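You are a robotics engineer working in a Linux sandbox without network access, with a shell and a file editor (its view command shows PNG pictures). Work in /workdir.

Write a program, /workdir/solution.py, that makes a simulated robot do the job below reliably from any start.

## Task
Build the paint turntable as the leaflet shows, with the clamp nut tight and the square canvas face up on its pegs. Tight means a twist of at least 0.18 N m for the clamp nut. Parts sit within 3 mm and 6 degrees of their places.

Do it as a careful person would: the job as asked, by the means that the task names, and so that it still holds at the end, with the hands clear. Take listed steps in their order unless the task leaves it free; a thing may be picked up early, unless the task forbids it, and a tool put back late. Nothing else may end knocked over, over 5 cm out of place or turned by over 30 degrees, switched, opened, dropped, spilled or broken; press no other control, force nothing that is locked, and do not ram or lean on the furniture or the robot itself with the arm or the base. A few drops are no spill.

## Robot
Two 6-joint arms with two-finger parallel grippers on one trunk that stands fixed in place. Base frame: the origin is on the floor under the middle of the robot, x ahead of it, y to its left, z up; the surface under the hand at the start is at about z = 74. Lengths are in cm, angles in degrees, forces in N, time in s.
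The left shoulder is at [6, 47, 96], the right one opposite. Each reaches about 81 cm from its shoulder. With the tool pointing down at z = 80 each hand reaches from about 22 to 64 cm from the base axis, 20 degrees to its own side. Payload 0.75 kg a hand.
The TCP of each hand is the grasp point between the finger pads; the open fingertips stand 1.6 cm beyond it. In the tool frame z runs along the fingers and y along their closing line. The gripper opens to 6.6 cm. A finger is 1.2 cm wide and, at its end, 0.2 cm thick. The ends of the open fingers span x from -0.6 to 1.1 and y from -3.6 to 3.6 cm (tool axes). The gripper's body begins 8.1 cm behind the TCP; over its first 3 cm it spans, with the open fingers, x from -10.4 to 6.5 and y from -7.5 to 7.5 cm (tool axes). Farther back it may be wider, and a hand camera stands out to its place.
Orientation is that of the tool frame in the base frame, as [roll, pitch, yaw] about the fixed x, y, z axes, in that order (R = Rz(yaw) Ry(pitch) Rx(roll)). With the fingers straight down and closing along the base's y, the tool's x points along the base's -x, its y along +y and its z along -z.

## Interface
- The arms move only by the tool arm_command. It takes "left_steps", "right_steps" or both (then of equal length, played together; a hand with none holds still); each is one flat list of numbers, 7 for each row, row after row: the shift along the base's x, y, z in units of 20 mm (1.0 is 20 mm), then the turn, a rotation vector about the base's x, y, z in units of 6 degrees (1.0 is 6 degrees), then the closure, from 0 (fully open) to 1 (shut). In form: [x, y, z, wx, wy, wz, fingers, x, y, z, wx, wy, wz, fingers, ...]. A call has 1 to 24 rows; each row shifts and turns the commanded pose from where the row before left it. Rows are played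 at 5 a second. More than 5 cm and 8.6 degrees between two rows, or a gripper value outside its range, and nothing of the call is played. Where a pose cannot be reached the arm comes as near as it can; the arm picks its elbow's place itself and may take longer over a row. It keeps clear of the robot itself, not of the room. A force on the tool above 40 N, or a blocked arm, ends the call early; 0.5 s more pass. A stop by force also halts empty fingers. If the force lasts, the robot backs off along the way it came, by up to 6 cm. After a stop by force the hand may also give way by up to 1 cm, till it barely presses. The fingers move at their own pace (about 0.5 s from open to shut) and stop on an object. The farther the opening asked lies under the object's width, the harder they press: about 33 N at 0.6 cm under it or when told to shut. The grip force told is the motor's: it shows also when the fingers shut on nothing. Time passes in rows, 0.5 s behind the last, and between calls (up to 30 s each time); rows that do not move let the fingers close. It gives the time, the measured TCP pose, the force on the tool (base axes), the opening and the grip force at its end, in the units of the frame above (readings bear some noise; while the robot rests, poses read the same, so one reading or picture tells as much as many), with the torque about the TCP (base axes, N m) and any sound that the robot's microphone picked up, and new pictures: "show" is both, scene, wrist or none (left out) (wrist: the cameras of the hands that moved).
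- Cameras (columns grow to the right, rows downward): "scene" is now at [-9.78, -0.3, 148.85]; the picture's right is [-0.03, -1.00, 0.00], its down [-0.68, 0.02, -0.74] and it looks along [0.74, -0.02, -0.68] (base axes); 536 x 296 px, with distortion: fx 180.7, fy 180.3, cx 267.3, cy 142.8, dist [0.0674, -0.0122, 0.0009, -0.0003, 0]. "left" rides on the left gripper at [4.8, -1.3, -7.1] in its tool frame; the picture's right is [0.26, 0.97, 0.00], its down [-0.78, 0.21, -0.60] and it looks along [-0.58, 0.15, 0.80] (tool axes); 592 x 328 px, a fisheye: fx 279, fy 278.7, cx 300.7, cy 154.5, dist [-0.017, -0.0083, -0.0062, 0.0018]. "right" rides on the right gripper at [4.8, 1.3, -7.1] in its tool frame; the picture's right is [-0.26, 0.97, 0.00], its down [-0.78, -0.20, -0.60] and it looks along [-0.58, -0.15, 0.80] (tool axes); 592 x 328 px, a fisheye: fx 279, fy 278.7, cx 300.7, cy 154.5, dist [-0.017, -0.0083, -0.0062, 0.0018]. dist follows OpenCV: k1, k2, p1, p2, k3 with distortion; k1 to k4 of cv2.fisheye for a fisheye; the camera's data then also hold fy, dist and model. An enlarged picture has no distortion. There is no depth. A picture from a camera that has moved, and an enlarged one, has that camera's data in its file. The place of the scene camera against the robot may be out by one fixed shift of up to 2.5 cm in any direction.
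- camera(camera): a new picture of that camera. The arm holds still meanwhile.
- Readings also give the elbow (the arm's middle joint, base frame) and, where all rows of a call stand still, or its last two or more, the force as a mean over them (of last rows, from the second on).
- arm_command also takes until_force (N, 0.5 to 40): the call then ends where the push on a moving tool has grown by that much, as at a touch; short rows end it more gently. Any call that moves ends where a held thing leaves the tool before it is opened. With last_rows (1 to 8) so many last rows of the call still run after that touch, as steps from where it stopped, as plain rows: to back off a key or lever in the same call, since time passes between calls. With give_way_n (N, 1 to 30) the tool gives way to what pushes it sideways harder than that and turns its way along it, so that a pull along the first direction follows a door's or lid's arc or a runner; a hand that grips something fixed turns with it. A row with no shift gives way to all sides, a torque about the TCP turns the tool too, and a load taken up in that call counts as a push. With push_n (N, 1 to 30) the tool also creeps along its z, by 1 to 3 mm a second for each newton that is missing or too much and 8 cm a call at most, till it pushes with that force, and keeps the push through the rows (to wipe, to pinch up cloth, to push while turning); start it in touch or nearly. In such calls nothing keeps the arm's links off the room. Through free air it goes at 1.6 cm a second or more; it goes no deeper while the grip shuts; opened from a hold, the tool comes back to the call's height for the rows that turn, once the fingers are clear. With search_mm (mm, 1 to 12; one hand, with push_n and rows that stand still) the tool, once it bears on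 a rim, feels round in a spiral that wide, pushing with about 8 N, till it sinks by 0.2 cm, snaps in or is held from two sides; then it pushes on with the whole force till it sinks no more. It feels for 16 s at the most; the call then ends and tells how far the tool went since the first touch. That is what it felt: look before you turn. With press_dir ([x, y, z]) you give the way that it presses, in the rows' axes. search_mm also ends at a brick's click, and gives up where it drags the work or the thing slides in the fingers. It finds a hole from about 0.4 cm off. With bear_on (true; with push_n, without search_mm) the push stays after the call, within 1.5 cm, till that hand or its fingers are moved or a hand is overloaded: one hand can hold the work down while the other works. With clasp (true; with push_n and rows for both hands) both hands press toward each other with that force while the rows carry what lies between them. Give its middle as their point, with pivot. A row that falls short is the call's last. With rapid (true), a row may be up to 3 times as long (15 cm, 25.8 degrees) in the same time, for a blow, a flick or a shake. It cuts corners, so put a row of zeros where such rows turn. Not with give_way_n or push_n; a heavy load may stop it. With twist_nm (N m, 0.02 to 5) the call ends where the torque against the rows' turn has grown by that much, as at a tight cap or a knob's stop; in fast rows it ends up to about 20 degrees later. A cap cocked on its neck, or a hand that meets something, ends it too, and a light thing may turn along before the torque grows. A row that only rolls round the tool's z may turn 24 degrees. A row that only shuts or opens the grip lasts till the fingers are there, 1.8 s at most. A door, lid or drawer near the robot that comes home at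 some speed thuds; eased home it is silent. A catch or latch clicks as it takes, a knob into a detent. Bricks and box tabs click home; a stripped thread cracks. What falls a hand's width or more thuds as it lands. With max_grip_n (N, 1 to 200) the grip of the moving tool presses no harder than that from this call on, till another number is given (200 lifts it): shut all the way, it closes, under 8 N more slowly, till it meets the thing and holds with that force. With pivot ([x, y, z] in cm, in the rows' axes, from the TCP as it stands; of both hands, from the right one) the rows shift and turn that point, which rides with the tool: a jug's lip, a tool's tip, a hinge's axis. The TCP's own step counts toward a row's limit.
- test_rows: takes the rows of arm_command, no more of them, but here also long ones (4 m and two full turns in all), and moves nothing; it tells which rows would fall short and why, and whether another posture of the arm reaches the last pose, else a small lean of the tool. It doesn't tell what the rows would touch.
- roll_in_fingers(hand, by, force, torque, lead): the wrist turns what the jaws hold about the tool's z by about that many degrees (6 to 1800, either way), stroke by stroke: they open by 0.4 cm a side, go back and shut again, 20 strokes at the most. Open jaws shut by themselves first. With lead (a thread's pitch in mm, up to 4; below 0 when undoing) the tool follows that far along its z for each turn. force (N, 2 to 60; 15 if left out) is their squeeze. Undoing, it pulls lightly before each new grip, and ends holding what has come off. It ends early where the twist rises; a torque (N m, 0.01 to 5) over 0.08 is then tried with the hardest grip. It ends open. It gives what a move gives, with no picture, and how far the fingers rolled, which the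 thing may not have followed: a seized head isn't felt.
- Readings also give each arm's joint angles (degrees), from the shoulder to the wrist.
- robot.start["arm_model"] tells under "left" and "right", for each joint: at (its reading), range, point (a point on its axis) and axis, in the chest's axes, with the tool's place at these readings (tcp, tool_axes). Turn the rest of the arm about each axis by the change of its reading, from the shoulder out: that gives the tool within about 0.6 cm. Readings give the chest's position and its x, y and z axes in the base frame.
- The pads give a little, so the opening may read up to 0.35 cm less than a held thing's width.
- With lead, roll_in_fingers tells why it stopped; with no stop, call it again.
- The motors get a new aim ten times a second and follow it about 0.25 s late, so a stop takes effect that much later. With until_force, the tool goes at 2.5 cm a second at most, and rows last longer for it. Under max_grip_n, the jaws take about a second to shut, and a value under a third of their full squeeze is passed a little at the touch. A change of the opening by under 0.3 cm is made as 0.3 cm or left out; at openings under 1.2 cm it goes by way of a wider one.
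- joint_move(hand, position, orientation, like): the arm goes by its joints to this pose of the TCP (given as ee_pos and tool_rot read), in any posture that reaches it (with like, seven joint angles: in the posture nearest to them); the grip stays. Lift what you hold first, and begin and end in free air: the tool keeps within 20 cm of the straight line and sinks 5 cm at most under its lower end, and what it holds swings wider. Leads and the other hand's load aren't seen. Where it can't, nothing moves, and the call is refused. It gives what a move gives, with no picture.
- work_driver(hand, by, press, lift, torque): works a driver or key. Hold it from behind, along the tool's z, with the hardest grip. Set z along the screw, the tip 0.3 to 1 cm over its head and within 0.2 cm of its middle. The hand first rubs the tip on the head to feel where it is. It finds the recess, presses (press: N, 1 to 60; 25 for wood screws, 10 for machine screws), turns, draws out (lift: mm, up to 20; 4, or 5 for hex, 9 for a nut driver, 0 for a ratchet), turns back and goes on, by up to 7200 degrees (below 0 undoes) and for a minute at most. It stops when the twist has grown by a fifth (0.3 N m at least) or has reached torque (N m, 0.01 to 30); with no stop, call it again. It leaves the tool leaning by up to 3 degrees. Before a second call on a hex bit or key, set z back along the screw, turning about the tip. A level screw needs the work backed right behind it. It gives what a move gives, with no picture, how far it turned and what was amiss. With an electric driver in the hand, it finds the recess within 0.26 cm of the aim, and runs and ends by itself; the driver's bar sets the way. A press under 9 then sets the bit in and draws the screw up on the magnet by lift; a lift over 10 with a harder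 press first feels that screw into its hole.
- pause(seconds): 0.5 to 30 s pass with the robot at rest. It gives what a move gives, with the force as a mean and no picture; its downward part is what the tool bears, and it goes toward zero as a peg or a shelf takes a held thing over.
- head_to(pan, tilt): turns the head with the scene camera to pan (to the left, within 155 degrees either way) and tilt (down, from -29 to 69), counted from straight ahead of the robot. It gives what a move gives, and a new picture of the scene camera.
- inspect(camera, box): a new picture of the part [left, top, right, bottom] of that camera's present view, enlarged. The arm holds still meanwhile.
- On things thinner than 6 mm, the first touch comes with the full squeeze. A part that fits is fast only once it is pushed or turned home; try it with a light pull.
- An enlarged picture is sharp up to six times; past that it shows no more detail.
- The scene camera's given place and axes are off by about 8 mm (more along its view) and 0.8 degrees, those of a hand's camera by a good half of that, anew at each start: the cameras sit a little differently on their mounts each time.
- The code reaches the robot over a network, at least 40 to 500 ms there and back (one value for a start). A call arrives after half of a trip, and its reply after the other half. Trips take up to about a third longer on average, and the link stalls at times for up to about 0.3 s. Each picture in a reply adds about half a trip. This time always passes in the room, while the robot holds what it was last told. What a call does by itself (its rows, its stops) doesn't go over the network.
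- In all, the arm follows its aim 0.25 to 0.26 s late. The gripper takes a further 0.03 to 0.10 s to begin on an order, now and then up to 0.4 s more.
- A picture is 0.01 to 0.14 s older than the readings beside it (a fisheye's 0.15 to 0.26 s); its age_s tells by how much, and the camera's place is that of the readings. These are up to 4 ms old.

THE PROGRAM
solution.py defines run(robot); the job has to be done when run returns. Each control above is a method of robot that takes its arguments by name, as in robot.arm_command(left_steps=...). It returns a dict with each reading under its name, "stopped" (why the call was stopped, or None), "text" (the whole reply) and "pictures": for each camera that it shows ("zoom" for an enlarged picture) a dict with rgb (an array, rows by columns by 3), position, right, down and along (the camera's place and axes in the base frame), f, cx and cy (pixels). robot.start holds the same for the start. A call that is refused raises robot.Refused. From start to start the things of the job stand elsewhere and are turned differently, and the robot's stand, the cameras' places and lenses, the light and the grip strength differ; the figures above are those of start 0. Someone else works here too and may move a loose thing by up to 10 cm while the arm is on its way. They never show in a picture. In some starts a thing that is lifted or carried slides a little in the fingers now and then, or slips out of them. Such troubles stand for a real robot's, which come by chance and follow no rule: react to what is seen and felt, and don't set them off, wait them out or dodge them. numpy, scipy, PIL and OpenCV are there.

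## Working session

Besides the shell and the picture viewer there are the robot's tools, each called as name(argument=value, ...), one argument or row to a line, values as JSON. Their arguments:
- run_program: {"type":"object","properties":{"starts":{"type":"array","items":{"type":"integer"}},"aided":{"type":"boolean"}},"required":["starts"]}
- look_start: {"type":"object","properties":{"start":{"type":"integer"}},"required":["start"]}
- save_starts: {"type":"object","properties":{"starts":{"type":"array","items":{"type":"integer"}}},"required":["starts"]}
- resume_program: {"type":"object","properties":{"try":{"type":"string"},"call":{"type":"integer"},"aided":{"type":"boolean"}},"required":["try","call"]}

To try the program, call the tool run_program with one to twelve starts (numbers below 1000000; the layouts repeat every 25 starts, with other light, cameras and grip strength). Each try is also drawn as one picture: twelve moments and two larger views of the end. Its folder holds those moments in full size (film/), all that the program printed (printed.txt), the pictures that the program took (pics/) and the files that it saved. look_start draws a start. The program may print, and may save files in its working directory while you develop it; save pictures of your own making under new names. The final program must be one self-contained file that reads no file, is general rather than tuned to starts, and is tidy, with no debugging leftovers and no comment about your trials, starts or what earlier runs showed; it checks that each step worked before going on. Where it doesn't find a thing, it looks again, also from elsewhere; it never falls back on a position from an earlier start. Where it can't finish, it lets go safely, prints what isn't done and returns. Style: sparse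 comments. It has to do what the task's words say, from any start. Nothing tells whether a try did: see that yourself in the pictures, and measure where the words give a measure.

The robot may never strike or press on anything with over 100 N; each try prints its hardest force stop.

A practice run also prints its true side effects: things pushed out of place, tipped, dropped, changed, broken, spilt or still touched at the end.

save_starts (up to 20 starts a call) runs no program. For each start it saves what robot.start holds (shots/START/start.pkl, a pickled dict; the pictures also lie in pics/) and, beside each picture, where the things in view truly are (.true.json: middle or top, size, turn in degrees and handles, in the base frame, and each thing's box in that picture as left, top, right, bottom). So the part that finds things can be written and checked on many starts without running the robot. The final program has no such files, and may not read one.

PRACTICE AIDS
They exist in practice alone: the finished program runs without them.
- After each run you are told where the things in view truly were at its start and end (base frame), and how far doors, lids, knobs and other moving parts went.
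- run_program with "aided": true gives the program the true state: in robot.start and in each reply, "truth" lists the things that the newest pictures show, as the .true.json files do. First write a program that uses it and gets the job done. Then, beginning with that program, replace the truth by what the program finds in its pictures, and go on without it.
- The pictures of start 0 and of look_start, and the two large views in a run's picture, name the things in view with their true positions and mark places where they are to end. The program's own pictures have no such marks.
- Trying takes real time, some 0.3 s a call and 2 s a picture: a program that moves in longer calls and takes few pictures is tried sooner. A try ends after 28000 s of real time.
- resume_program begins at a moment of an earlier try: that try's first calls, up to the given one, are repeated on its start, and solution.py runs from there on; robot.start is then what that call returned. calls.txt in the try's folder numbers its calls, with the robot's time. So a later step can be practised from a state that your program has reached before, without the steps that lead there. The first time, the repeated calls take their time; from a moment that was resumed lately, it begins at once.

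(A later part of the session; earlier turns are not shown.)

```bash
cd /workdir && cat src/g_bench.py; cat tmp/replay.py; ls runs/079_start20/pics | tail -12; ls runs/079_start23/pics | tail -8
```

```text
# ---------------------------------------------------------------- the workplace

def clearance(points, bodies):
    """For each set of points (x, y, z, room needed), how much more room than needed the bodies leave it."""
    flat_points = points.reshape(-1, 4)
    least = np.full(len(flat_points), 4.0)
    columns = np.ascontiguousarray(flat_points.T)
    for solid, T in bodies:
        corners = apply(T, solid.bounds.corners)
        near = np.ones(len(least), bool)
        for k in range(3):
            near &= (columns[k] + columns[3] > corners[:, k].min() - 3) & (columns[k] - columns[3] < corners[:, k].max() + 3)
        if near.any():
            least[near] = np.minimum(least[near], solid.distance(apply(inv(T), flat_points[near, :3])) - flat_points[near, 3])
    return least.reshape(points.shape[:-1]).min(-1)


class Bench:
    """Knows where everything stands, and moves the hands clear of it."""

    def __init__(self, robot):
        self.robot = robot
        self.hands = self.left, self.right = Hand(robot, "left"), Hand(robot, "right")
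        self.ground, self.anchor, self.leaflet, self.head, self.wide = None, None, None, np.eye(4), None
        self.things, self.ghosts, self.on_base, self.on_rotor, self.blunders = [], [], [], [], []
        self.rotor, self.leg, self.most_strain = pose(EZ * HUB_SEAT), None, 1.0

    @property
    def base(self):
        return self.ground.base

    def furniture(self):
        room = [(PLATFORM_MODEL, pose()), (TABLE_MODEL, pose())]
        if self.ground:
            board = self.ground.board
            room += [(BOARD_MODEL, board), (SIDE_WALL_MODEL, board), (LEAFLET_MODEL, self.leaflet)]
            room += [(HOLDER_MODEL, board @ pose([-12.5, 23.5 + 5.5 * k, 0])) for k in range(4)]
        return room

    def fixed_parts(self):
        return BASE.members + [(thing.kind.solid, thing.T) for thing in self.on_base]

    def turning_parts(self):
        return [(thing.kind.solid, thing.T) for thing in self.on_rotor] + [(SQUARE_MODEL, pose())] * (len(self.on_rotor) == 1)

    def rotor_bodies(self, by=0.0):
        return [(solid, self.base @ self.rotor @ spin(by) @ T) for solid, T in self.turning_parts()]

    def fixed_bodies(self):
        return [(solid, self.base @ T) for solid, T in self.fixed_parts()]

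    def standing(self):
        return self.furniture() + self.fixed_bodies()

    def lying(self, without=None):
        return [(thing.kind.solid, thing.T) for thing in self.things if thing is not without]

    def bodies(self, without=None):
        """All that a hand may run into."""
        return self.standing() + self.lying(without) + self.rotor_bodies() if self.ground else self.furniture()

    def other(self, hand):
        return self.right if hand is self.left else self.left

    def room(self, hand, joints, shape, *groups):
        """For each group of bodies, the spare room round a hand and its forearm in each posture."""
        points = hand.sweep(joints, shape)
        return [clearance(points, bodies) for bodies in groups]

    def raised(self, hand, T, z):
        """Joint angles for T lifted to height z and drawn in as far as the reach demands."""
        T = shifted(T, EZ * max(z - T[2, 3], 0))
        wrist = apply(T, -HAND * EZ) - hand.shoulder
        spare = np.sqrt(max(58.8 ** 2 - wrist[2] ** 2, 100)) - np.hypot(*wrist[:2])
        return hand.joints(shifted(T, flat(heading(wrist)) * min(spare, 0)))

    def line(self, hand, a, b):
        way = offset(forward(hand.shoulder, b), forward(hand.shoulder, a))
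        n = int(max(np.linalg.norm(way[:3]) / 3.2, np.linalg.norm(way[3:]) / (7 * DEG), np.abs(b - a).max() / (7 * DEG))) + 1
        return list(np.linspace(a, b, n + 1)[1:])

    def travel(self, hand, T, without=None):
        """Moves a hand to T by the lowest way that is clear."""
        goal, shape, other = hand.joints(T), hand.shape(hand.gap), self.other(hand)
        if hand.strain(goal) > self.most_strain:
            raise Trouble(f"the {hand.name} hand cannot get there")
        if hand.held:
            cloud = apply(hand.held.T, hand.held.kind.cloud)
            shape = np.vstack([shape, np.c_[cloud, np.zeros(len(cloud))]])
        bodies = self.bodies(without) + [(HAND_MODEL, other.T)] + other.load()
        start, best = hand.T, None
        for rise in (None, 0, 3, 6, 10, 15, 21):
            stops = [] if rise is None else [self.raised(hand, S, max(start[2, 3], T[2, 3]) + rise) for S in (start, T)]
            stops = [hand.read] + stops + [goal]
            path = [q for a, b in zip(stops, stops[1:]) if np.abs(b - a).max() > 1e-6 for q in self.line(hand, a, b) + [b]]
            checked = [hand.read] + [q for a, b in zip([hand.read] + path, path) for q in ((a + b) / 2, b)]
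            spare, = self.room(hand, checked, shape, bodies)
            places = np.array([forward(hand.shoulder, q)[:3, 3] for q in checked])
            needed = np.min([spare[k] + 0.2 * np.linalg.norm(places - places[k], axis=1) for k in (0, -1)], axis=0)
            lack = (np.minimum(needed, 1.6) - spare).max()
            if (np.array(checked) < JOINT_LOW).any() or (np.array(checked) > JOINT_HIGH).any():
                continue
            if best is None or lack < best[0] - 0.1:
                best = lack, path, spare.min() - min(spare[0], spare[-1], 0.3)
            if lack < 0.25:
                break
        if best is None or best[2] < -0.25:
            raise Trouble(f"no clear way for the {hand.name} hand")
        if best[1]:
            hand.follow(best[1][:-1])

    def park(self, *hands):
        for hand in hands or self.hands:
            T = pose([27, hand.side * 46, 112], tool_axes(-hand.side * 8 * DEG, 0))
            if np.linalg.norm(offset(hand.T, T)[:3]) > 5:
                self.travel(hand, T)

    def overview(self, points=None):
        """A picture from the head, enlarged round given points if any."""
        if points is None:
            view = View(self.robot.camera(camera="scene")["pictures"]["scene"])
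        else:
            uv = self.wide.pixels(apply(inv(self.head), points))
            box = np.r_[uv.min(0).clip(0), np.minimum(uv.max(0), [self.wide.width, self.wide.height])]
            view = View(self.robot.inspect(camera="scene", box=[int(v) for v in box])["pictures"]["zoom"])
        view.T = self.head @ view.T
        return view

    def find_station(self):
        """Finds base, board, rack and leaflet from the head."""
        for hand in self.hands:
            hand.follow(self.line(hand, hand.read, self.raised(hand, hand.T, 108)))
        self.park()
        for pan, tilt in ((0, 46), (-12, 52), (12, 40)):
            self.wide = View(self.robot.head_to(pan=pan, tilt=tilt)["pictures"]["scene"])
            guess = bluest_square(self.wide)
            view = self.overview(apply(guess, Block((-20, -47, 0), (20, 47, 6)).corners))
            starts = search(view, STATION, [guess @ spin(a * DEG) for a in range(-8, 9, 2)], lattice(0.4, 3, 3, 2.1), 2, 4)
            fit = max((Fit([view], STATION, T, [2, 2, 2, 0.03, 0.03, 0.03], (6, 3, 3)) for T in starts), key=lambda f: f.score)
            if fit.score > 0.55:
                break
        else:
            raise Trouble("the base was not found")
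        self.ground = Ground(level(fit.T, BOARD))
        self.head = self.base @ inv(fit.T) @ self.head
        view = self.overview()
        starts = search(view, LEAFLET_MODEL, [self.base @ pose([26, 0, TABLE - BOARD]) @ spin(a * DEG) for a in range(-24, 25, 3)],
                        lattice(1, 8, 22, 0), 1, 3)
        self.leaflet = max((Fit([view], LEAFLET_MODEL, T, [2, 2, 0.01, 0.001, 0.001, 0.1], (4, 3)) for T in starts),
                           key=lambda f: f.score).T
        self.things = [Thing(WALL, self.base @ T) for T in RACKED_WALLS] + [Thing(CANVAS, self.base @ RACKED_CANVAS)]

    def find_mount(self, hand):
        """Shows the fingers to their camera before a bright background."""
        for place, yaw in (((-4, 30), 0), ((0, 22), 35), ((-8, 36), -20)):
            T = pose([*apply(self.base, [place[0], place[1] * hand.side, 0])[:2], 100], tool_axes(-hand.side * yaw * DEG, 0))
            self.travel(hand, forward(hand.shoulder, self.raised(hand, T, 100) + hand.zero))
            hand.mount = np.eye(4)
            if hand.find_mount() > 0.55:
                return
        raise Trouble(f"the {hand.name} hand's camera does not find the fingers")

    def sight_station(self, hand):
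        """The station's pose in the tool's frame, looked for within all that the arm may be off."""
        view = hand.look()
        eye = pose(view.T[:3, 3])
        poses = [eye @ pose(R=turn(w)) @ inv(eye) @ self.base for w in lattice(3.5 * DEG, *[7.1 * DEG] * 3)[::2]]
        for halves in ((2, 2, 1), (6, 6, 3)):
            starts = search(view, COARSE_STATION, poses, lattice(1.0, *halves), 6, 5)
            fit = max((Fit([view], COARSE_STATION, T, [2, 2, 2, 0.1, 0.1, 0.1], (14, 6)) for T in starts), key=lambda f: f.score)
            fit = Fit([view], STATION, fit.T, [2, 2, 2, 0.1, 0.1, 0.1], (5, 3))
            if fit.score > 0.55 and fit.count > 500:
                return inv(hand.T) @ fit.T
        return None

    def calibrate(self):
        """Finds what each joint's reading lacks, and the station's true place, from several views of it."""
        sightings = []
        for hand in self.hands:
            self.find_mount(hand)
            for back, aside, height, swivel, lean in ((20, 0, 100, 0, 5), (12, 10, 98, -45, 0), (12, -8, 98, 40, 20),
                                                      (32, 6, 100, -10, 25), (22, -16, 101, 35, 0)):
                way, reach = heading(self.base[:3, 3] - hand.shoulder), np.hypot(*(self.base[:3, 3] - hand.shoulder)[:2])
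                place = self.base[:3, 3] - flat(way) * min(back, reach - 33) - flat(way + np.pi / 2) * aside * hand.side
                T = pose([*place[:2], height], tool_axes(way - hand.side * swivel * DEG, lean * DEG))
                self.travel(hand, forward(hand.shoulder, self.raised(hand, T, height) + hand.zero))
                seen = self.sight_station(hand)
                if seen is not None:
                    sightings.append((hand, hand.read, seen))
                    self.adjust(sightings)
            if sum(sighting[0] is hand for sighting in sightings) < 3:
                raise Trouble(f"the {hand.name} hand's camera does not find the base")
            self.park(hand)

    def adjust(self, sightings):
        def misses(x):
            board = pose([x[0], x[1], BOARD], turn(EZ * x[2]))
            zeros = dict(zip(self.hands, x[3:].reshape(2, 6)))
            errors = [offset(forward(hand.shoulder, q + zeros[hand]) @ seen, board) / np.repeat([0.15, 0.25 * DEG], 3)
                      for hand, q, seen in sightings]
            return np.r_[np.concatenate(errors), x[3:] / (np.tile([1.5, 1.5, 1.5, 3, 3, 5], 2) * DEG), (x[:3] - start[:3]) / [3, 3, 0.03]]

        start = np.r_[self.base[:2, 3], heading(self.base[:3, 0]), self.left.zero, self.right.zero]
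        x = least_squares(misses, start, loss="soft_l1", f_scale=2, x_scale="jac").x
        self.left.zero, self.right.zero = x[3:].reshape(2, 6)
        move = pose([x[0], x[1], BOARD], turn(EZ * x[2])) @ inv(self.base)
        self.ground, self.leaflet, self.head = Ground(move @ self.base), move @ self.leaflet, move @ self.head
        for thing in self.things:
            thing.T = move @ thing.T


from dev import *
import re
from tools.pics import pics
class Play:
    Refused=Exception
    def __init__(s,run): s.p=pics(run); s.n=0; s.truth=[]
    def camera(s,camera): s.n+=1; return {'pictures':{camera:loadpic(s.p[s.n])}}
    def inspect(s,camera,box): s.n+=1; return {'pictures':{'zoom':loadpic(s.p[s.n])}}
def at(b,play,n,gap):
    """hand set as at the wide picture of call n"""
    f=play.p[n]; h=b.left if 'left' in f.split('/')[-1] else b.right
    h.told=View(loadpic(f)).T@inv(h.lens.T); h.read=inverse(h.shoulder,h.told); h.gap=gap; h.robot=b.robot=play; play.n=n-1
    return h
def notes(run,name):
    for l in open(run+'/log.txt'):
        m=re.match(r' \* (\d+)\s+(.*?) \[(.*?)\] (\S+) gap (\S+) \[(.*?)\](.*)',l)
        if m and m.group(2)==name: yield int(m.group(1)),np.array(m.group(3).split(),float),float(m.group(4)),float(m.group(5)),np.array(m.group(6).split(),float),eval(m.group(7))
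844_zoom.json
844_zoom.png
845_zoom.json
845_zoom.png
846_zoom.json
846_zoom.png
850_left.json
850_left.png
851_zoom.json
851_zoom.png
854_left.json
854_left.png
983_zoom.json
983_zoom.png
984_zoom.json
984_zoom.png
992_zoom.json
992_zoom.png
993_zoom.json
993_zoom.png
```

```bash
cd /workdir && cat tools/pics.py; cat src/k_panels.py; grep -n "camera\|inspect" runs/079_start20/calls.txt | tail -75 | awk '{printf "%s %s %s | ", $2?$1:$1,$2,$4}'
```

```text
"""python tools/pics.py RUN FROM TO [filter] [cols] [scale]: montage of the pictures taken in these calls -> tmp/m.png"""
import sys,glob,os,cv2
sys.path.insert(0,'/workdir')
from tools.mont import mont
def pics(run):
    calls=[int(l.split()[0]) for l in open(run+'/calls.txt') if l.split()[-1] in ('camera','inspect','head_to')]
    fs=sorted([f for f in glob.glob(run+'/pics/*.png') if int(os.path.basename(f).split('_')[0])>0],key=lambda f:int(os.path.basename(f).split('_')[0]))
    assert len(calls)==len(fs),(len(calls),len(fs))
    return dict(zip(calls,fs))
if __name__=='__main__':
    run,a,b=sys.argv[1],int(sys.argv[2]),int(sys.argv[3]); flt=(sys.argv[4] if len(sys.argv)>4 else 'left,right').split(',')
    ims=[]
    for n,f in pics(run).items():
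        if a<=n<=b and any(k in os.path.basename(f) for k in flt):
            im=cv2.imread(f); cv2.putText(im,str(n),(60,30),0,1,(0,255,255),2); ims.append(im)
    print(len(ims)); mont(ims,'tmp/m.png',int(sys.argv[5]) if len(sys.argv)>5 else 3,float(sys.argv[6]) if len(sys.argv)>6 else 0.7)
# ---------------------------------------------------------------- canvas and walls

CANVAS_LEVEL, CREEP = FLANGE + ARM_HEIGHT - PIN + SHOULDER, 0.23


def canvas_seat(side, tilt):
    """The canvas on its pegs, hinged up about the two that lie across from the given side."""
    hinge = spin((side + 0.5) * QUARTER) @ pose([-5.65, 0, CANVAS_LEVEL])
    return Seat(CANVAS, hinge @ pose(R=about_y(-tilt)) @ pose([5.65, 0, 0]), [1.1], 0.5, 0.2)


def wall_seat(side, tilt=0.0):
    """A wall in its slots, or standing in their mouths with its top leaning inward."""
    if not tilt:
        return Seat(WALL, spin(side * QUARTER) @ pose([0, SLOT, PLATE]), [2.8], 2.2, 0.2, turning=False)
    leaning = spin(side * QUARTER) @ pose([0, SLOT, POST - 0.22], turn(EX * tilt))
    return Seat(WALL, leaning, [0.3], -1, -0.05, turning=False, mouth=(0.22, 0.3, 0.45))


CANVAS_SEAT = canvas_seat(0, 0.0)


class Finisher(Fitter):

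    def sight_built(self, views, seat, highest):
        """A part as it lies at its seat in pictures from afar."""
        kind, place = seat.kind, self.place_of(seat)
        screen = Group([body for body in self.fixed_bodies() + self.rotor_bodies() + self.lying()
                        if body[0] is not kind.solid or np.linalg.norm(body[1][:3, 3] - place[:3, 3]) > 1])
        pitched = [place @ pose(R=about_y(a * DEG)) for a in ((0, -3, 3, -6, 6) if kind is WALL else (0,))]
        starts = [place] + search(views[0], kind.solid, pitched, lattice(0.15, 0, 0, highest / 2) + EZ * highest / 2, 2, 3, screen)
        slack = {WALL: (0.15, 0.04, 0.001), CANVAS: (0.3, 0.3, 0.05), PEG: (0.15, 0.15, 0.05)}[kind]
        sigma = play(place, place, [*slack[:2], 0.6, 0.04, 0.05, slack[2]])
        fit = max((Fit(views, kind.solid, T, sigma, (5, 3), place, screen) for T in starts), key=lambda f: f.score)
        self.last_view, self.last_wide = views[0], views[-1]  #dev
        return Thing(kind, fit.T, fit.score, True)

    def canvas_miss(self):
        """The shift and turn by which the canvas misses its place, or None if it is not there."""
        canvas = self.sight_built(self.witnesses(), CANVAS_SEAT, 1.2)
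        return offset(canvas.T, self.place_of(CANVAS_SEAT)) if canvas.score > 0.4 else None

    def canvas_lies(self):
        """Whether the canvas lies right. One that lies askew on its pegs is noted, to be taken again."""
        self.things = [thing for thing in self.things if not thing.stray]
        miss = self.canvas_miss()
        if miss is None:
            return False
        if np.hypot(*miss[:2]) < 0.27 and np.hypot(*miss[3:5]) < 2.5 * DEG:
            self.on_rotor.append(Thing(CANVAS, CANVAS_SEAT.T))
            return True
        self.things.append(Thing(CANVAS, shifted(self.place_of(self.leg.seat), miss[:3]), stray=True))
        return False

    def lay_canvas(self):
        """Lays the canvas on its pegs. It shifts as the fingers open, so they take it again till it lies in the middle."""
        if self.leg and not self.leg.hand.held and self.canvas_lies():
            return
        self.rotor = pose(EZ * HUB_SEAT) @ spin(heading(self.rotor[:3, 0]))
        leg = self.fetch([canvas_seat(side, 9 * DEG) for side in range(4)])
        hand, seat, bias = leg.hand, leg.seat, np.zeros(3)
        self.insert(hand, seat, leg.tool)
        for tries_left in range(5, -1, -1):
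            held, goal = hand.held, shifted(self.place_of(seat), bias + seat.rest * EZ)
            hand.settle(self.aimed(hand, goal), 0.07, held.T[:3, 3], (1, 1, 0.7) + CANVAS.lever, 4, False)
            hand.held = None
            for gap in (2.6, 3.8, 5.2, OPENING):
                hand.fingers(gap)
            above = hand.T
            hand.go(shifted(above, -0.4 * EZ))
            miss = self.canvas_miss()
            if miss is None or np.hypot(*miss[:2]) < 0.16 and np.hypot(*miss[3:5]) < 2 * DEG or not tries_left:
                break
            bias = np.clip(bias - 0.8 * miss[:3] * [1, 1, 0], -0.3, 0.3)
            hand.go(above, free=False)
            hand.fingers(0, SOFT_GRIP)
            hand.fingers(0)
            hand.held = held
            self.aim(hand, seat)
        hand.held = held
        self.let_go(hand, OPENING)
        self.things.append(Thing(CANVAS, self.place_of(CANVAS_SEAT), stray=True))
        self.park(hand)
        if not self.canvas_lies():
            raise Trouble("the canvas does not lie right on its pegs")

    def canvas_creep(self):
        """How far off the middle the canvas lies on its pegs."""
        view, place = self.witness(), self.place_of(CANVAS_SEAT)
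        sigma = play(place, place, [0.3, 0.3, 0.01, 0.001, 0.001, 0.05])
        fit = Fit([view], CANVAS.solid, place, sigma, (5, 3), place, Group(self.fixed_bodies()))
        print('creep', fit.T[:3, 3] - place[:3, 3], '%.2f' % fit.score, truth_of(self, 'square canvas'))  #dev
        if fit.score < 0.35:
            raise Trouble("the canvas is not to be seen on its pegs")
        return fit.T[:3, 3] - place[:3, 3]

    def ease_canvas(self, miss):
        """Pushes the canvas toward the middle with shut fingers, from the left or the right."""
        place = self.place_of(CANVAS_SEAT)
        hand = self.left if miss[1] > 0 else self.right
        out = max(np.vstack([place[:3, :2].T, -place[:3, :2].T]), key=lambda way: way[1] * hand.side)
        edge = apply(place, EZ * (CANVAS_HEIGHT - 0.7)) + out * (CANVAS_HALF + miss @ out)
        for lean in range(0, 50, 3):
            R = tool_axes(heading(edge - hand.shoulder), lean * DEG)
            tools = [pose(edge + out * gap - R @ FINGERTIP, R) for gap in np.arange(1.3, -0.3, -0.11)]
            joints = [hand.joints(T) for T in (shifted(tools[0], 6 * EZ), tools[0], tools[-1])]
            if max(map(hand.strain, joints)) < 0.9 and self.room(hand, joints, hand.shape(0.0), self.standing())[0].min() > 0.1:
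                break
        else:
            return
        self.park(self.other(hand))
        hand.fingers(0)
        self.travel(hand, shifted(tools[0], 6 * EZ))
        hand.go(tools[0], step=1.5)
        for tool in tools:
            if self.canvas_creep() @ out < 0.07:
                break
            hand.settle(tool, 0.07, FINGERTIP, (1, 1, 0.4, 1, 1, 1), 2, False)
        hand.go(shifted(hand.T, 0.7 * out), shifted(tools[0], 6 * EZ), step=1.5)
        self.park(hand)

    def centre_canvas(self):
        self.park(self.right)
        miss = self.canvas_creep()
        if np.linalg.norm(miss) > CREEP and abs(miss[1]) > CREEP / 2.5:
            self.ease_canvas(miss)
            miss = self.canvas_creep()
        if np.linalg.norm(miss) > 0.28:
            raise Trouble("the canvas stays off the middle")

    def right_wall(self, hand, side):
        """Opens the fingers to a fork and pushes a leaning wall upright, so that it slides down its slots."""
        foot, gap = self.base @ wall_seat(side, 1e-6).T, 1.8
        wall = hand.T @ hand.held.T
        tilt, inward = angle_between(wall[:3, 2], foot[:3, 2]), -np.sign(hand.T[:3, 1] @ foot[:3, 1])
        tip = FINGERTIP + EY * inward * gap / 2
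        axis, start = foot[:3, 0], apply(hand.T, FINGERTIP + EY * inward * 0.15)
        for extra in (0, 0.25, 0.5, 0.75, 1.0):
            way = []
            for angle in np.linspace(0, tilt, 9):
                R = turn(axis * angle * extra) @ hand.T[:3, :3]
                way.append(pose(foot[:3, 3] + turn(-axis * angle) @ (start - foot[:3, 3]) - R @ tip, R))
            if hand.strain(hand.joints(way[-1])) < 0.8:
                break
        print('righting', np.degrees(tilt), extra, hand.strain(hand.joints(way[-1])))  #dev
        hand.held = None
        hand.fingers(gap)
        hand.go(*way, step=1.0, free=False)
        hand.go(shifted(hand.T, retreat(hand.T) * 4.5), step=1.5, free=False)

    def wall_stands(self, side):
        """Whether a wall is down in its slots. One that hangs in them is noted, to be taken again."""
        seat, self.things = wall_seat(side), [thing for thing in self.things if not thing.stray]
        wall = self.sight_built(self.witnesses(), seat, 3.0)
        if wall.score < 0.5:
            return False
        if (apply(inv(self.place_of(seat)) @ wall.T, WALL.feet)[:, 2] < 0.45).all():
            self.on_base.append(Thing(WALL, seat.T))
            return True
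        self.things.append(wall)
        return False

    def stand_wall(self, side):
        if self.leg and not self.leg.hand.held and self.wall_stands(side):
            return
        leg = self.fetch([wall_seat(side, tilt * DEG) for tilt in (0, 10, 15, 20, 25, 30)])
        self.insert(leg.hand, leg.seat, leg.tool)
        self.right_wall(leg.hand, side) if leg.seat.T[2, 2] < 0.999 else self.let_go(leg.hand)
        if not self.wall_stands(side):
            raise Trouble("the wall does not stand in its slots")


630:630 1240.2 inspect | 633:633 1248.6 camera | 635:635 1251.7 camera | 641:641 1263.1 inspect | 643:643 1268.7 camera | 645:645 1275.4 inspect | 646:646 1276.7 inspect | 647:647 1278.5 inspect | 648:648 1279.5 inspect | 649:649 1280.9 inspect | 651:651 1286.2 camera | 657:657 1297.6 inspect | 659:659 1303.2 camera | 661:661 1309.9 inspect | 662:662 1311.0 inspect | 663:663 1312.5 inspect | 664:664 1313.5 inspect | 665:665 1315.1 inspect | 671:671 1336.6 camera | 676:676 1349.8 camera | 680:680 1365.5 camera | 681:681 1366.0 inspect | 684:684 1374.0 camera | 690:690 1385.2 inspect | 692:692 1390.8 camera | 694:694 1396.9 inspect | 695:695 1397.9 inspect | 696:696 1399.5 inspect | 697:697 1400.5 inspect | 698:698 1401.6 inspect | 700:700 1406.8 camera | 706:706 1417.9 inspect | 708:708 1423.6 camera | 710:710 1430.2 inspect | 711:711 1431.5 inspect | 712:712 1433.2 inspect | 713:713 1434.1 inspect | 714:714 1435.5 inspect | 717:717 1444.9 camera | 718:718 1445.4 inspect | 721:721 1453.5 camera | 727:727 1464.9 inspect | 729:729 1470.4 camera | 731:731 1476.7 inspect | 732:732 1477.7 inspect | 733:733 1479.3 inspect | 734:734 1480.3 inspect | 735:735 1481.7 inspect | 737:737 1486.9 camera | 743:743 1498.0 inspect | 745:745 1503.5 camera | 747:747 1510.2 inspect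 | 748:748 1511.4 inspect | 749:749 1513.1 inspect | 750:750 1514.0 inspect | 751:751 1515.5 inspect | 753:753 1520.7 camera | 759:759 1531.7 inspect | 761:761 1537.2 camera | 763:763 1544.0 inspect | 764:764 1545.2 inspect | 765:765 1546.9 inspect | 766:766 1547.8 inspect | 767:767 1549.2 inspect | 769:769 1554.5 camera | 775:775 1565.7 inspect | 777:777 1571.3 camera | 779:779 1578.2 inspect | 780:780 1579.5 inspect | 781:781 1581.3 inspect | 782:782 1582.3 inspect | 783:783 1584.0 inspect | 786:786 1593.8 camera | 787:787 1594.3 inspect | 790:790 1602.8 camera | 
```

```bash
cd /workdir && python tools/pics.py runs/079_start20 672 700 left,right,zoom 4 0.55
```

```text
12
```

View /workdir/tmp/m.png

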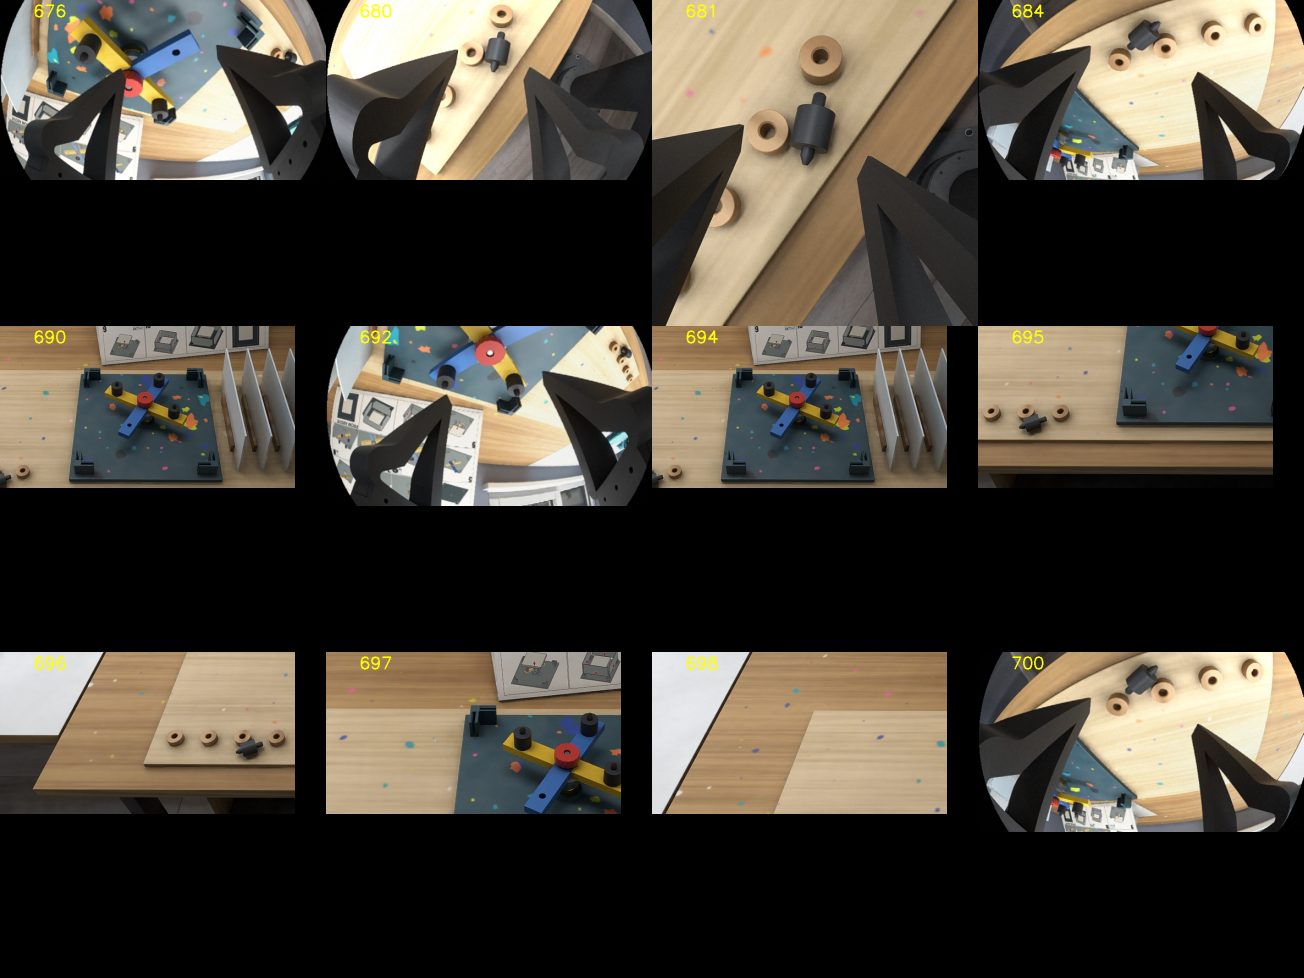

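```bash
cd /workdir && cat src/f_hand.py; grep -n "\.width\|gripping\|crooked" src/*.py | cut -c1-190; grep -n "def tool_axes" -A6 src/a_geom.py; cat dev.py | head -40; python tools/pics.py runs/079_start23 925 946 left,right,zoom 3 0.7
```

```text
def filled(a, b, step):
    """Points all over the faces of a box."""
    axes = [np.linspace(lo, hi, int(np.ceil((hi - lo) / step)) + 1) for lo, hi in zip(a, b)]
    points = np.array(list(itertools.product(*axes)))
    return points[(np.isclose(points, a) | np.isclose(points, b)).any(1)]


HAND_BOXES = [((-3.2, -7.5, -11.1), (2.4, 7.5, -8.1)), ((-10.5, -2.3, -13.5), (-6, 2.3, -8.1)),
              ((3.2, -2.8, -9.5), (6.5, 2.8, -6.3)), ((-6, -2.5, -16), (3, 2.5, -11.1))]
HAND_POINTS = np.vstack([filled(a, b, 1.9) for a, b in HAND_BOXES])
PALM_MODEL = Solid([Block(a, b) for a, b in HAND_BOXES] + [Round(-24, -16, 4)])
FOREARM_MODEL = Solid([Round(0, FOREARM, 3.5)])
HAND_MODEL = Solid(PALM_MODEL.pieces + [Block((-3, -6, -8), (2.2, 6, -1))])


class Hand(Arm):
    """An arm with its camera and its load."""

    def __init__(self, robot, name):
        super().__init__(robot, name)
        self.mount, self.held = np.eye(4), None
        self.lens = View(robot.start["pictures"][name])
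        self.lens.T = inv(self.told) @ self.lens.T

    def snap(self, box=None):
        """A picture with the camera's pose in the tool's frame."""
        if box is None:
            view = View(self.robot.camera(camera=self.name)["pictures"][self.name])
        else:
            view = View(self.robot.inspect(camera=self.name, box=[int(v) for v in box])["pictures"]["zoom"])
        view.T = self.mount @ inv(self.told) @ view.T
        return view

    def look(self, around=None):
        """A picture, enlarged round given points if any. The fingers are blanked out, except in its copy `whole`."""
        box = None
        if around is not None:
            uv = self.lens.pixels(apply(inv(self.T @ self.mount), around))
            half = np.clip(np.ptp(uv, axis=0).max() / 2 + 15, 60, self.lens.height / 2)
            middle = np.clip((uv.min(0) + uv.max(0)) / 2, half, np.array([self.lens.width, self.lens.height]) - half)
            box = np.r_[middle - half, middle + half]
        view = self.snap(box)
        mask = np.zeros_like(view.blind)
        for corners in finger_corners(self.gap, -1) + finger_corners(self.gap, 1):
            points = apply(inv(view.T), np.vstack([np.linspace(a, b, 12) for a, b in itertools.combinations(corners, 2)]))
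            uv = view.project(points[points[:, 2] > 0.3]).clip(-4000, 4000)
            cv2.fillConvexPoly(mask, cv2.convexHull(np.rint(uv).astype(np.int32)), 1)
        view.T = self.T @ view.T
        view.whole = copy.copy(view)
        view.maps, view.blind = {}, view.blind | cv2.dilate(mask, np.ones((int(view.f[0] / 130) * 2 + 1,) * 2, np.uint8))
        return view

    def find_mount(self):
        """Finds where the camera truly sits by the fingers in its pictures."""
        views, left = [], (self.lens.width - self.lens.height) // 2
        for gap in (2.6, 4.6, OPENING):
            self.fingers(gap)
            self.rest()
            views.append(self.snap([left, 0, left + self.lens.height, self.lens.height]))
            views[-1].body = Fingers(self.gap)
        starts = search(views[1], views[1].body, [np.eye(4)], lattice(0.12, 1, 0.8, 1), 3, 6)
        fit = max((Fit(views, None, T, [0.4] * 3 + [0.008] * 3, (8, 4), prior=np.eye(4)) for T in starts), key=lambda f: f.score)
        self.mount = inv(fit.T) @ self.mount
        return fit.score

    def shape(self, gap, tips=0.0):
        """Points on the gripper, each with the room it needs."""
        parts = [(HAND_POINTS, 0.6), (np.outer([-17, -20, -22], EZ), 4.0)]
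        for blade, root in (finger_corners(gap, -1), finger_corners(gap, 1)):
            points = np.vstack([np.linspace(blade[a], blade[b], 12) for a, b in ((0, 4), (1, 5), (2, 7), (3, 6))])
            parts += [(points, tips + 0.08 * (1.7 - points[:, 2])), (root, 0.4)]
        return np.vstack([np.c_[points, np.broadcast_to(room, len(points))] for points, room in parts])

    def sweep(self, joints, shape):
        """The points of a shape and of the arm's links in each posture."""
        sets = []
        for q in joints:
            T = forward(self.shoulder, q + self.zero)
            knuckle = self.shoulder + about_z(q[0]) @ about_y(q[1]) @ (UPPER * EZ)
            links = np.vstack([np.linspace(apply(T, -HAND * EZ), elbow(self.shoulder, q + self.zero), 8), knuckle])
            sets.append(np.vstack([np.c_[apply(T, shape[:, :3]), shape[:, 3]], np.c_[links, np.full(9, 4.0)]]))
        return np.array(sets)

    def load(self):
        """The held part, or nothing, as bodies in the room."""
        return [(self.held.kind.solid, self.T @ self.held.T)] if self.held else []

    def bodies(self, T, gap):
        return [(Solid([Hull(corners) for side in (-1, 1) for corners in finger_corners(gap, side)]), T), (PALM_MODEL, T)]

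    def forearm(self):
        wrist = apply(self.T, -HAND * EZ)
        return FOREARM_MODEL, pose(wrist, swing(EZ, unit(elbow(self.shoulder, self.read + self.zero) - wrist)))

    def finger_bodies(self):
        return self.bodies(self.T, self.gap)[:1]

    def crooked(self):
        """Whether the fingers hold a loose part by its edges instead of its sides."""
        kind, closing = self.held.kind, self.held.T[1, :3]
        return kind in LOOSE and (self.gap > kind.width + 0.02 or np.hypot(closing[0] * kind.long, closing[2]) > 0.12)

    def gripping(self, width):
        return max(width - 0.5, 0.08) < self.gap < width + 0.9


src/c_models.py:124:        self.name, self.solid, self.width, self.grasps = name, solid, width, grasps
src/d_vision.py:15:        self.height, self.width = self.rgb.shape[:2]
src/d_vision.py:17:        self.blind = np.zeros((self.height, self.width), np.uint8)
src/d_vision.py:20:            v, u = np.mgrid[:self.height, :self.width]
src/d_vision.py:21:            self.blind[np.hypot(u - self.width / 2, v - self.height / 2) > 0.48 * self.width] = 1
src/d_vision.py:41:        inside = ((uv >= margin) & (uv <= [self.width - 1 - margin, self.height - 1 - margin])).all(-1)
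src/d_vision.py:158:        at = np.clip(uv, 0, [view.width - 1, view.height - 1])
src/f_hand.py:40:            middle = np.clip((uv.min(0) + uv.max(0)) / 2, half, np.array([self.lens.width, self.lens.height]) - half)
src/f_hand.py:55:        views, left = [], (self.lens.width - self.lens.height) // 2
src/f_hand.py:98:    def crooked(self):
src/f_hand.py:101:        return kind in LOOSE and (self.gap > kind.width + 0.02 or np.hypot(closing[0] * kind.long, closing[2]) > 0.12)
src/f_hand.py:103:    def gripping(self, width):
src/g_bench.py:124:            box = np.r_[uv.min(0).clip(0), np.minimum(uv.max(0), [self.wide.width, self.wide.height])]
src/h_handle.py:145:        shape, standing = hand.shape(min(kind.width + opening, OPENING)), self.standing()
src/h_handle.py:171:            hand.closure = 1 - min(kind.width + opening, OPENING) / OPENING
src/h_handle.py:189:        if hand.closure < 1 or not hand.gripping(kind.width):
src/h_handle.py:192:            hand.fingers(kind.width + opening)
src/h_handle.py:199:        self.check_load(hand, [self.load_view(hand)], askew=30 * DEG * hand.crooked())
src/h_handle.py:207:        hand.fingers(kind.width + opening)
src/h_handle.py:214:        self.check_load(hand, [self.load_view(hand)], askew=7 * DEG * hand.crooked())
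src/h_handle.py:223:        self.let_go(hand, 0.9 + hand.crooked())
src/h_handle.py:231:        if not hand.gripping(kind.width):
src/h_handle.py:235:        body = Squashed(kind.solid, min((hand.gap + 0.18) / kind.width, 1)) if kind is WASHER else kind.solid
src/i_build.py:138:            (cost,), (tool,) = self.ways(hand, kind, T, 0.9 + hand.crooked(), [inv(hand.held.T)])
src/i_build.py:194:            if leg.T is None or leg.hand.crooked():
src/l_job.py:112:            if hand.held and not hand.gripping(hand.held.kind.width):
108:def tool_axes(yaw, lean):
109-    """Fingers down, then leaning by `lean` toward the heading `yaw`; the closing line stays level."""
110-    return turn(EZ * yaw) @ turn(EY * (np.pi - lean))
111-
112-
import glob, pickle, sys, json, os
_ns=globals()
for _f in sorted(glob.glob('/workdir/src/*.py')): exec(compile(open(_f).read(),_f,'exec'),_ns)
from tools.mont import mont
np.set_printoptions(precision=2,suppress=True,linewidth=200)
def draw(view,body,T,scale=1,screen=None,im=None,col=(0,255,0),gamma=0.7):
    if im is None:
        im=(255*(view.rgb[...,::-1]/255.)**gamma).astype(np.uint8); im=cv2.resize(np.ascontiguousarray(im),None,fx=scale,fy=scale,interpolation=cv2.INTER_CUBIC)
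    if body is None: return im
    t=Trace(view,body,T,3,screen)
    if len(t.uv):
        m=t.misses(T,1.0)[1]
        for u,k in zip(t.uv,m):
            cv2.circle(im,tuple(int(v) for v in ((u+0.5)*scale-0.5)*16),12,col if k>0.3 else (0,0,255),-1,cv2.LINE_AA,4)
    return im
def loadpic(path):
    p=json.load(open(path[:-4]+'.json')); p['rgb']=np.ascontiguousarray(cv2.imread(path)[...,::-1]); return p
def readpose(r,h): return pose(r[h+'_ee_pos'],Rotation.from_euler('xyz',r[h+'_tool_rot'],degrees=True).as_matrix())
from scipy.spatial import cKDTree
def tune(make,x0,obs,sig,rounds=4,reaches=(6,3),sx=0.3,prior=None):
    """joint fit of model parameters x and the poses; obs=[[views],T,*extra]; make(x,*extra)->body"""
    x=np.array(x0,float); x0=x.copy(); sig=np.asarray(sig,float)
    for it in range(rounds):
        A=np.diag(np.ones(len(x))/np.asarray(sx)**2); g=-A@(x-x0); sc=[]; memo={}
        def mk(k,ex):
            if (k,tuple(ex)) not in memo:
                xx=x.copy()
                if k>=0: xx[k]+=1e-4
                memo[k,tuple(ex)]=make(xx,*ex)
            return memo[k,tuple(ex)]
        def raw(b,eye): return np.vstack([p.edges(eye,b.step) for p in b.pieces]+b.marks)
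        for o in obs:
            ex=o[2:] 
            for v in o[0]:
                if hasattr(v,'ex'): v.body=mk(-1,v.ex)
            F=Fit(o[0],mk(-1,getattr(o[0][0],'ex',ex)),o[1],sig,reaches[-1:] if it else reaches,prior=prior); o[1]=F.T; sc.append(F.score)
            Js=[];Ms=[];Ws=[]
            for v in o[0]:
                ex=getattr(v,'ex',ex)
                t=Trace(v,mk(-1,ex),F.T,reaches[0])
7
```

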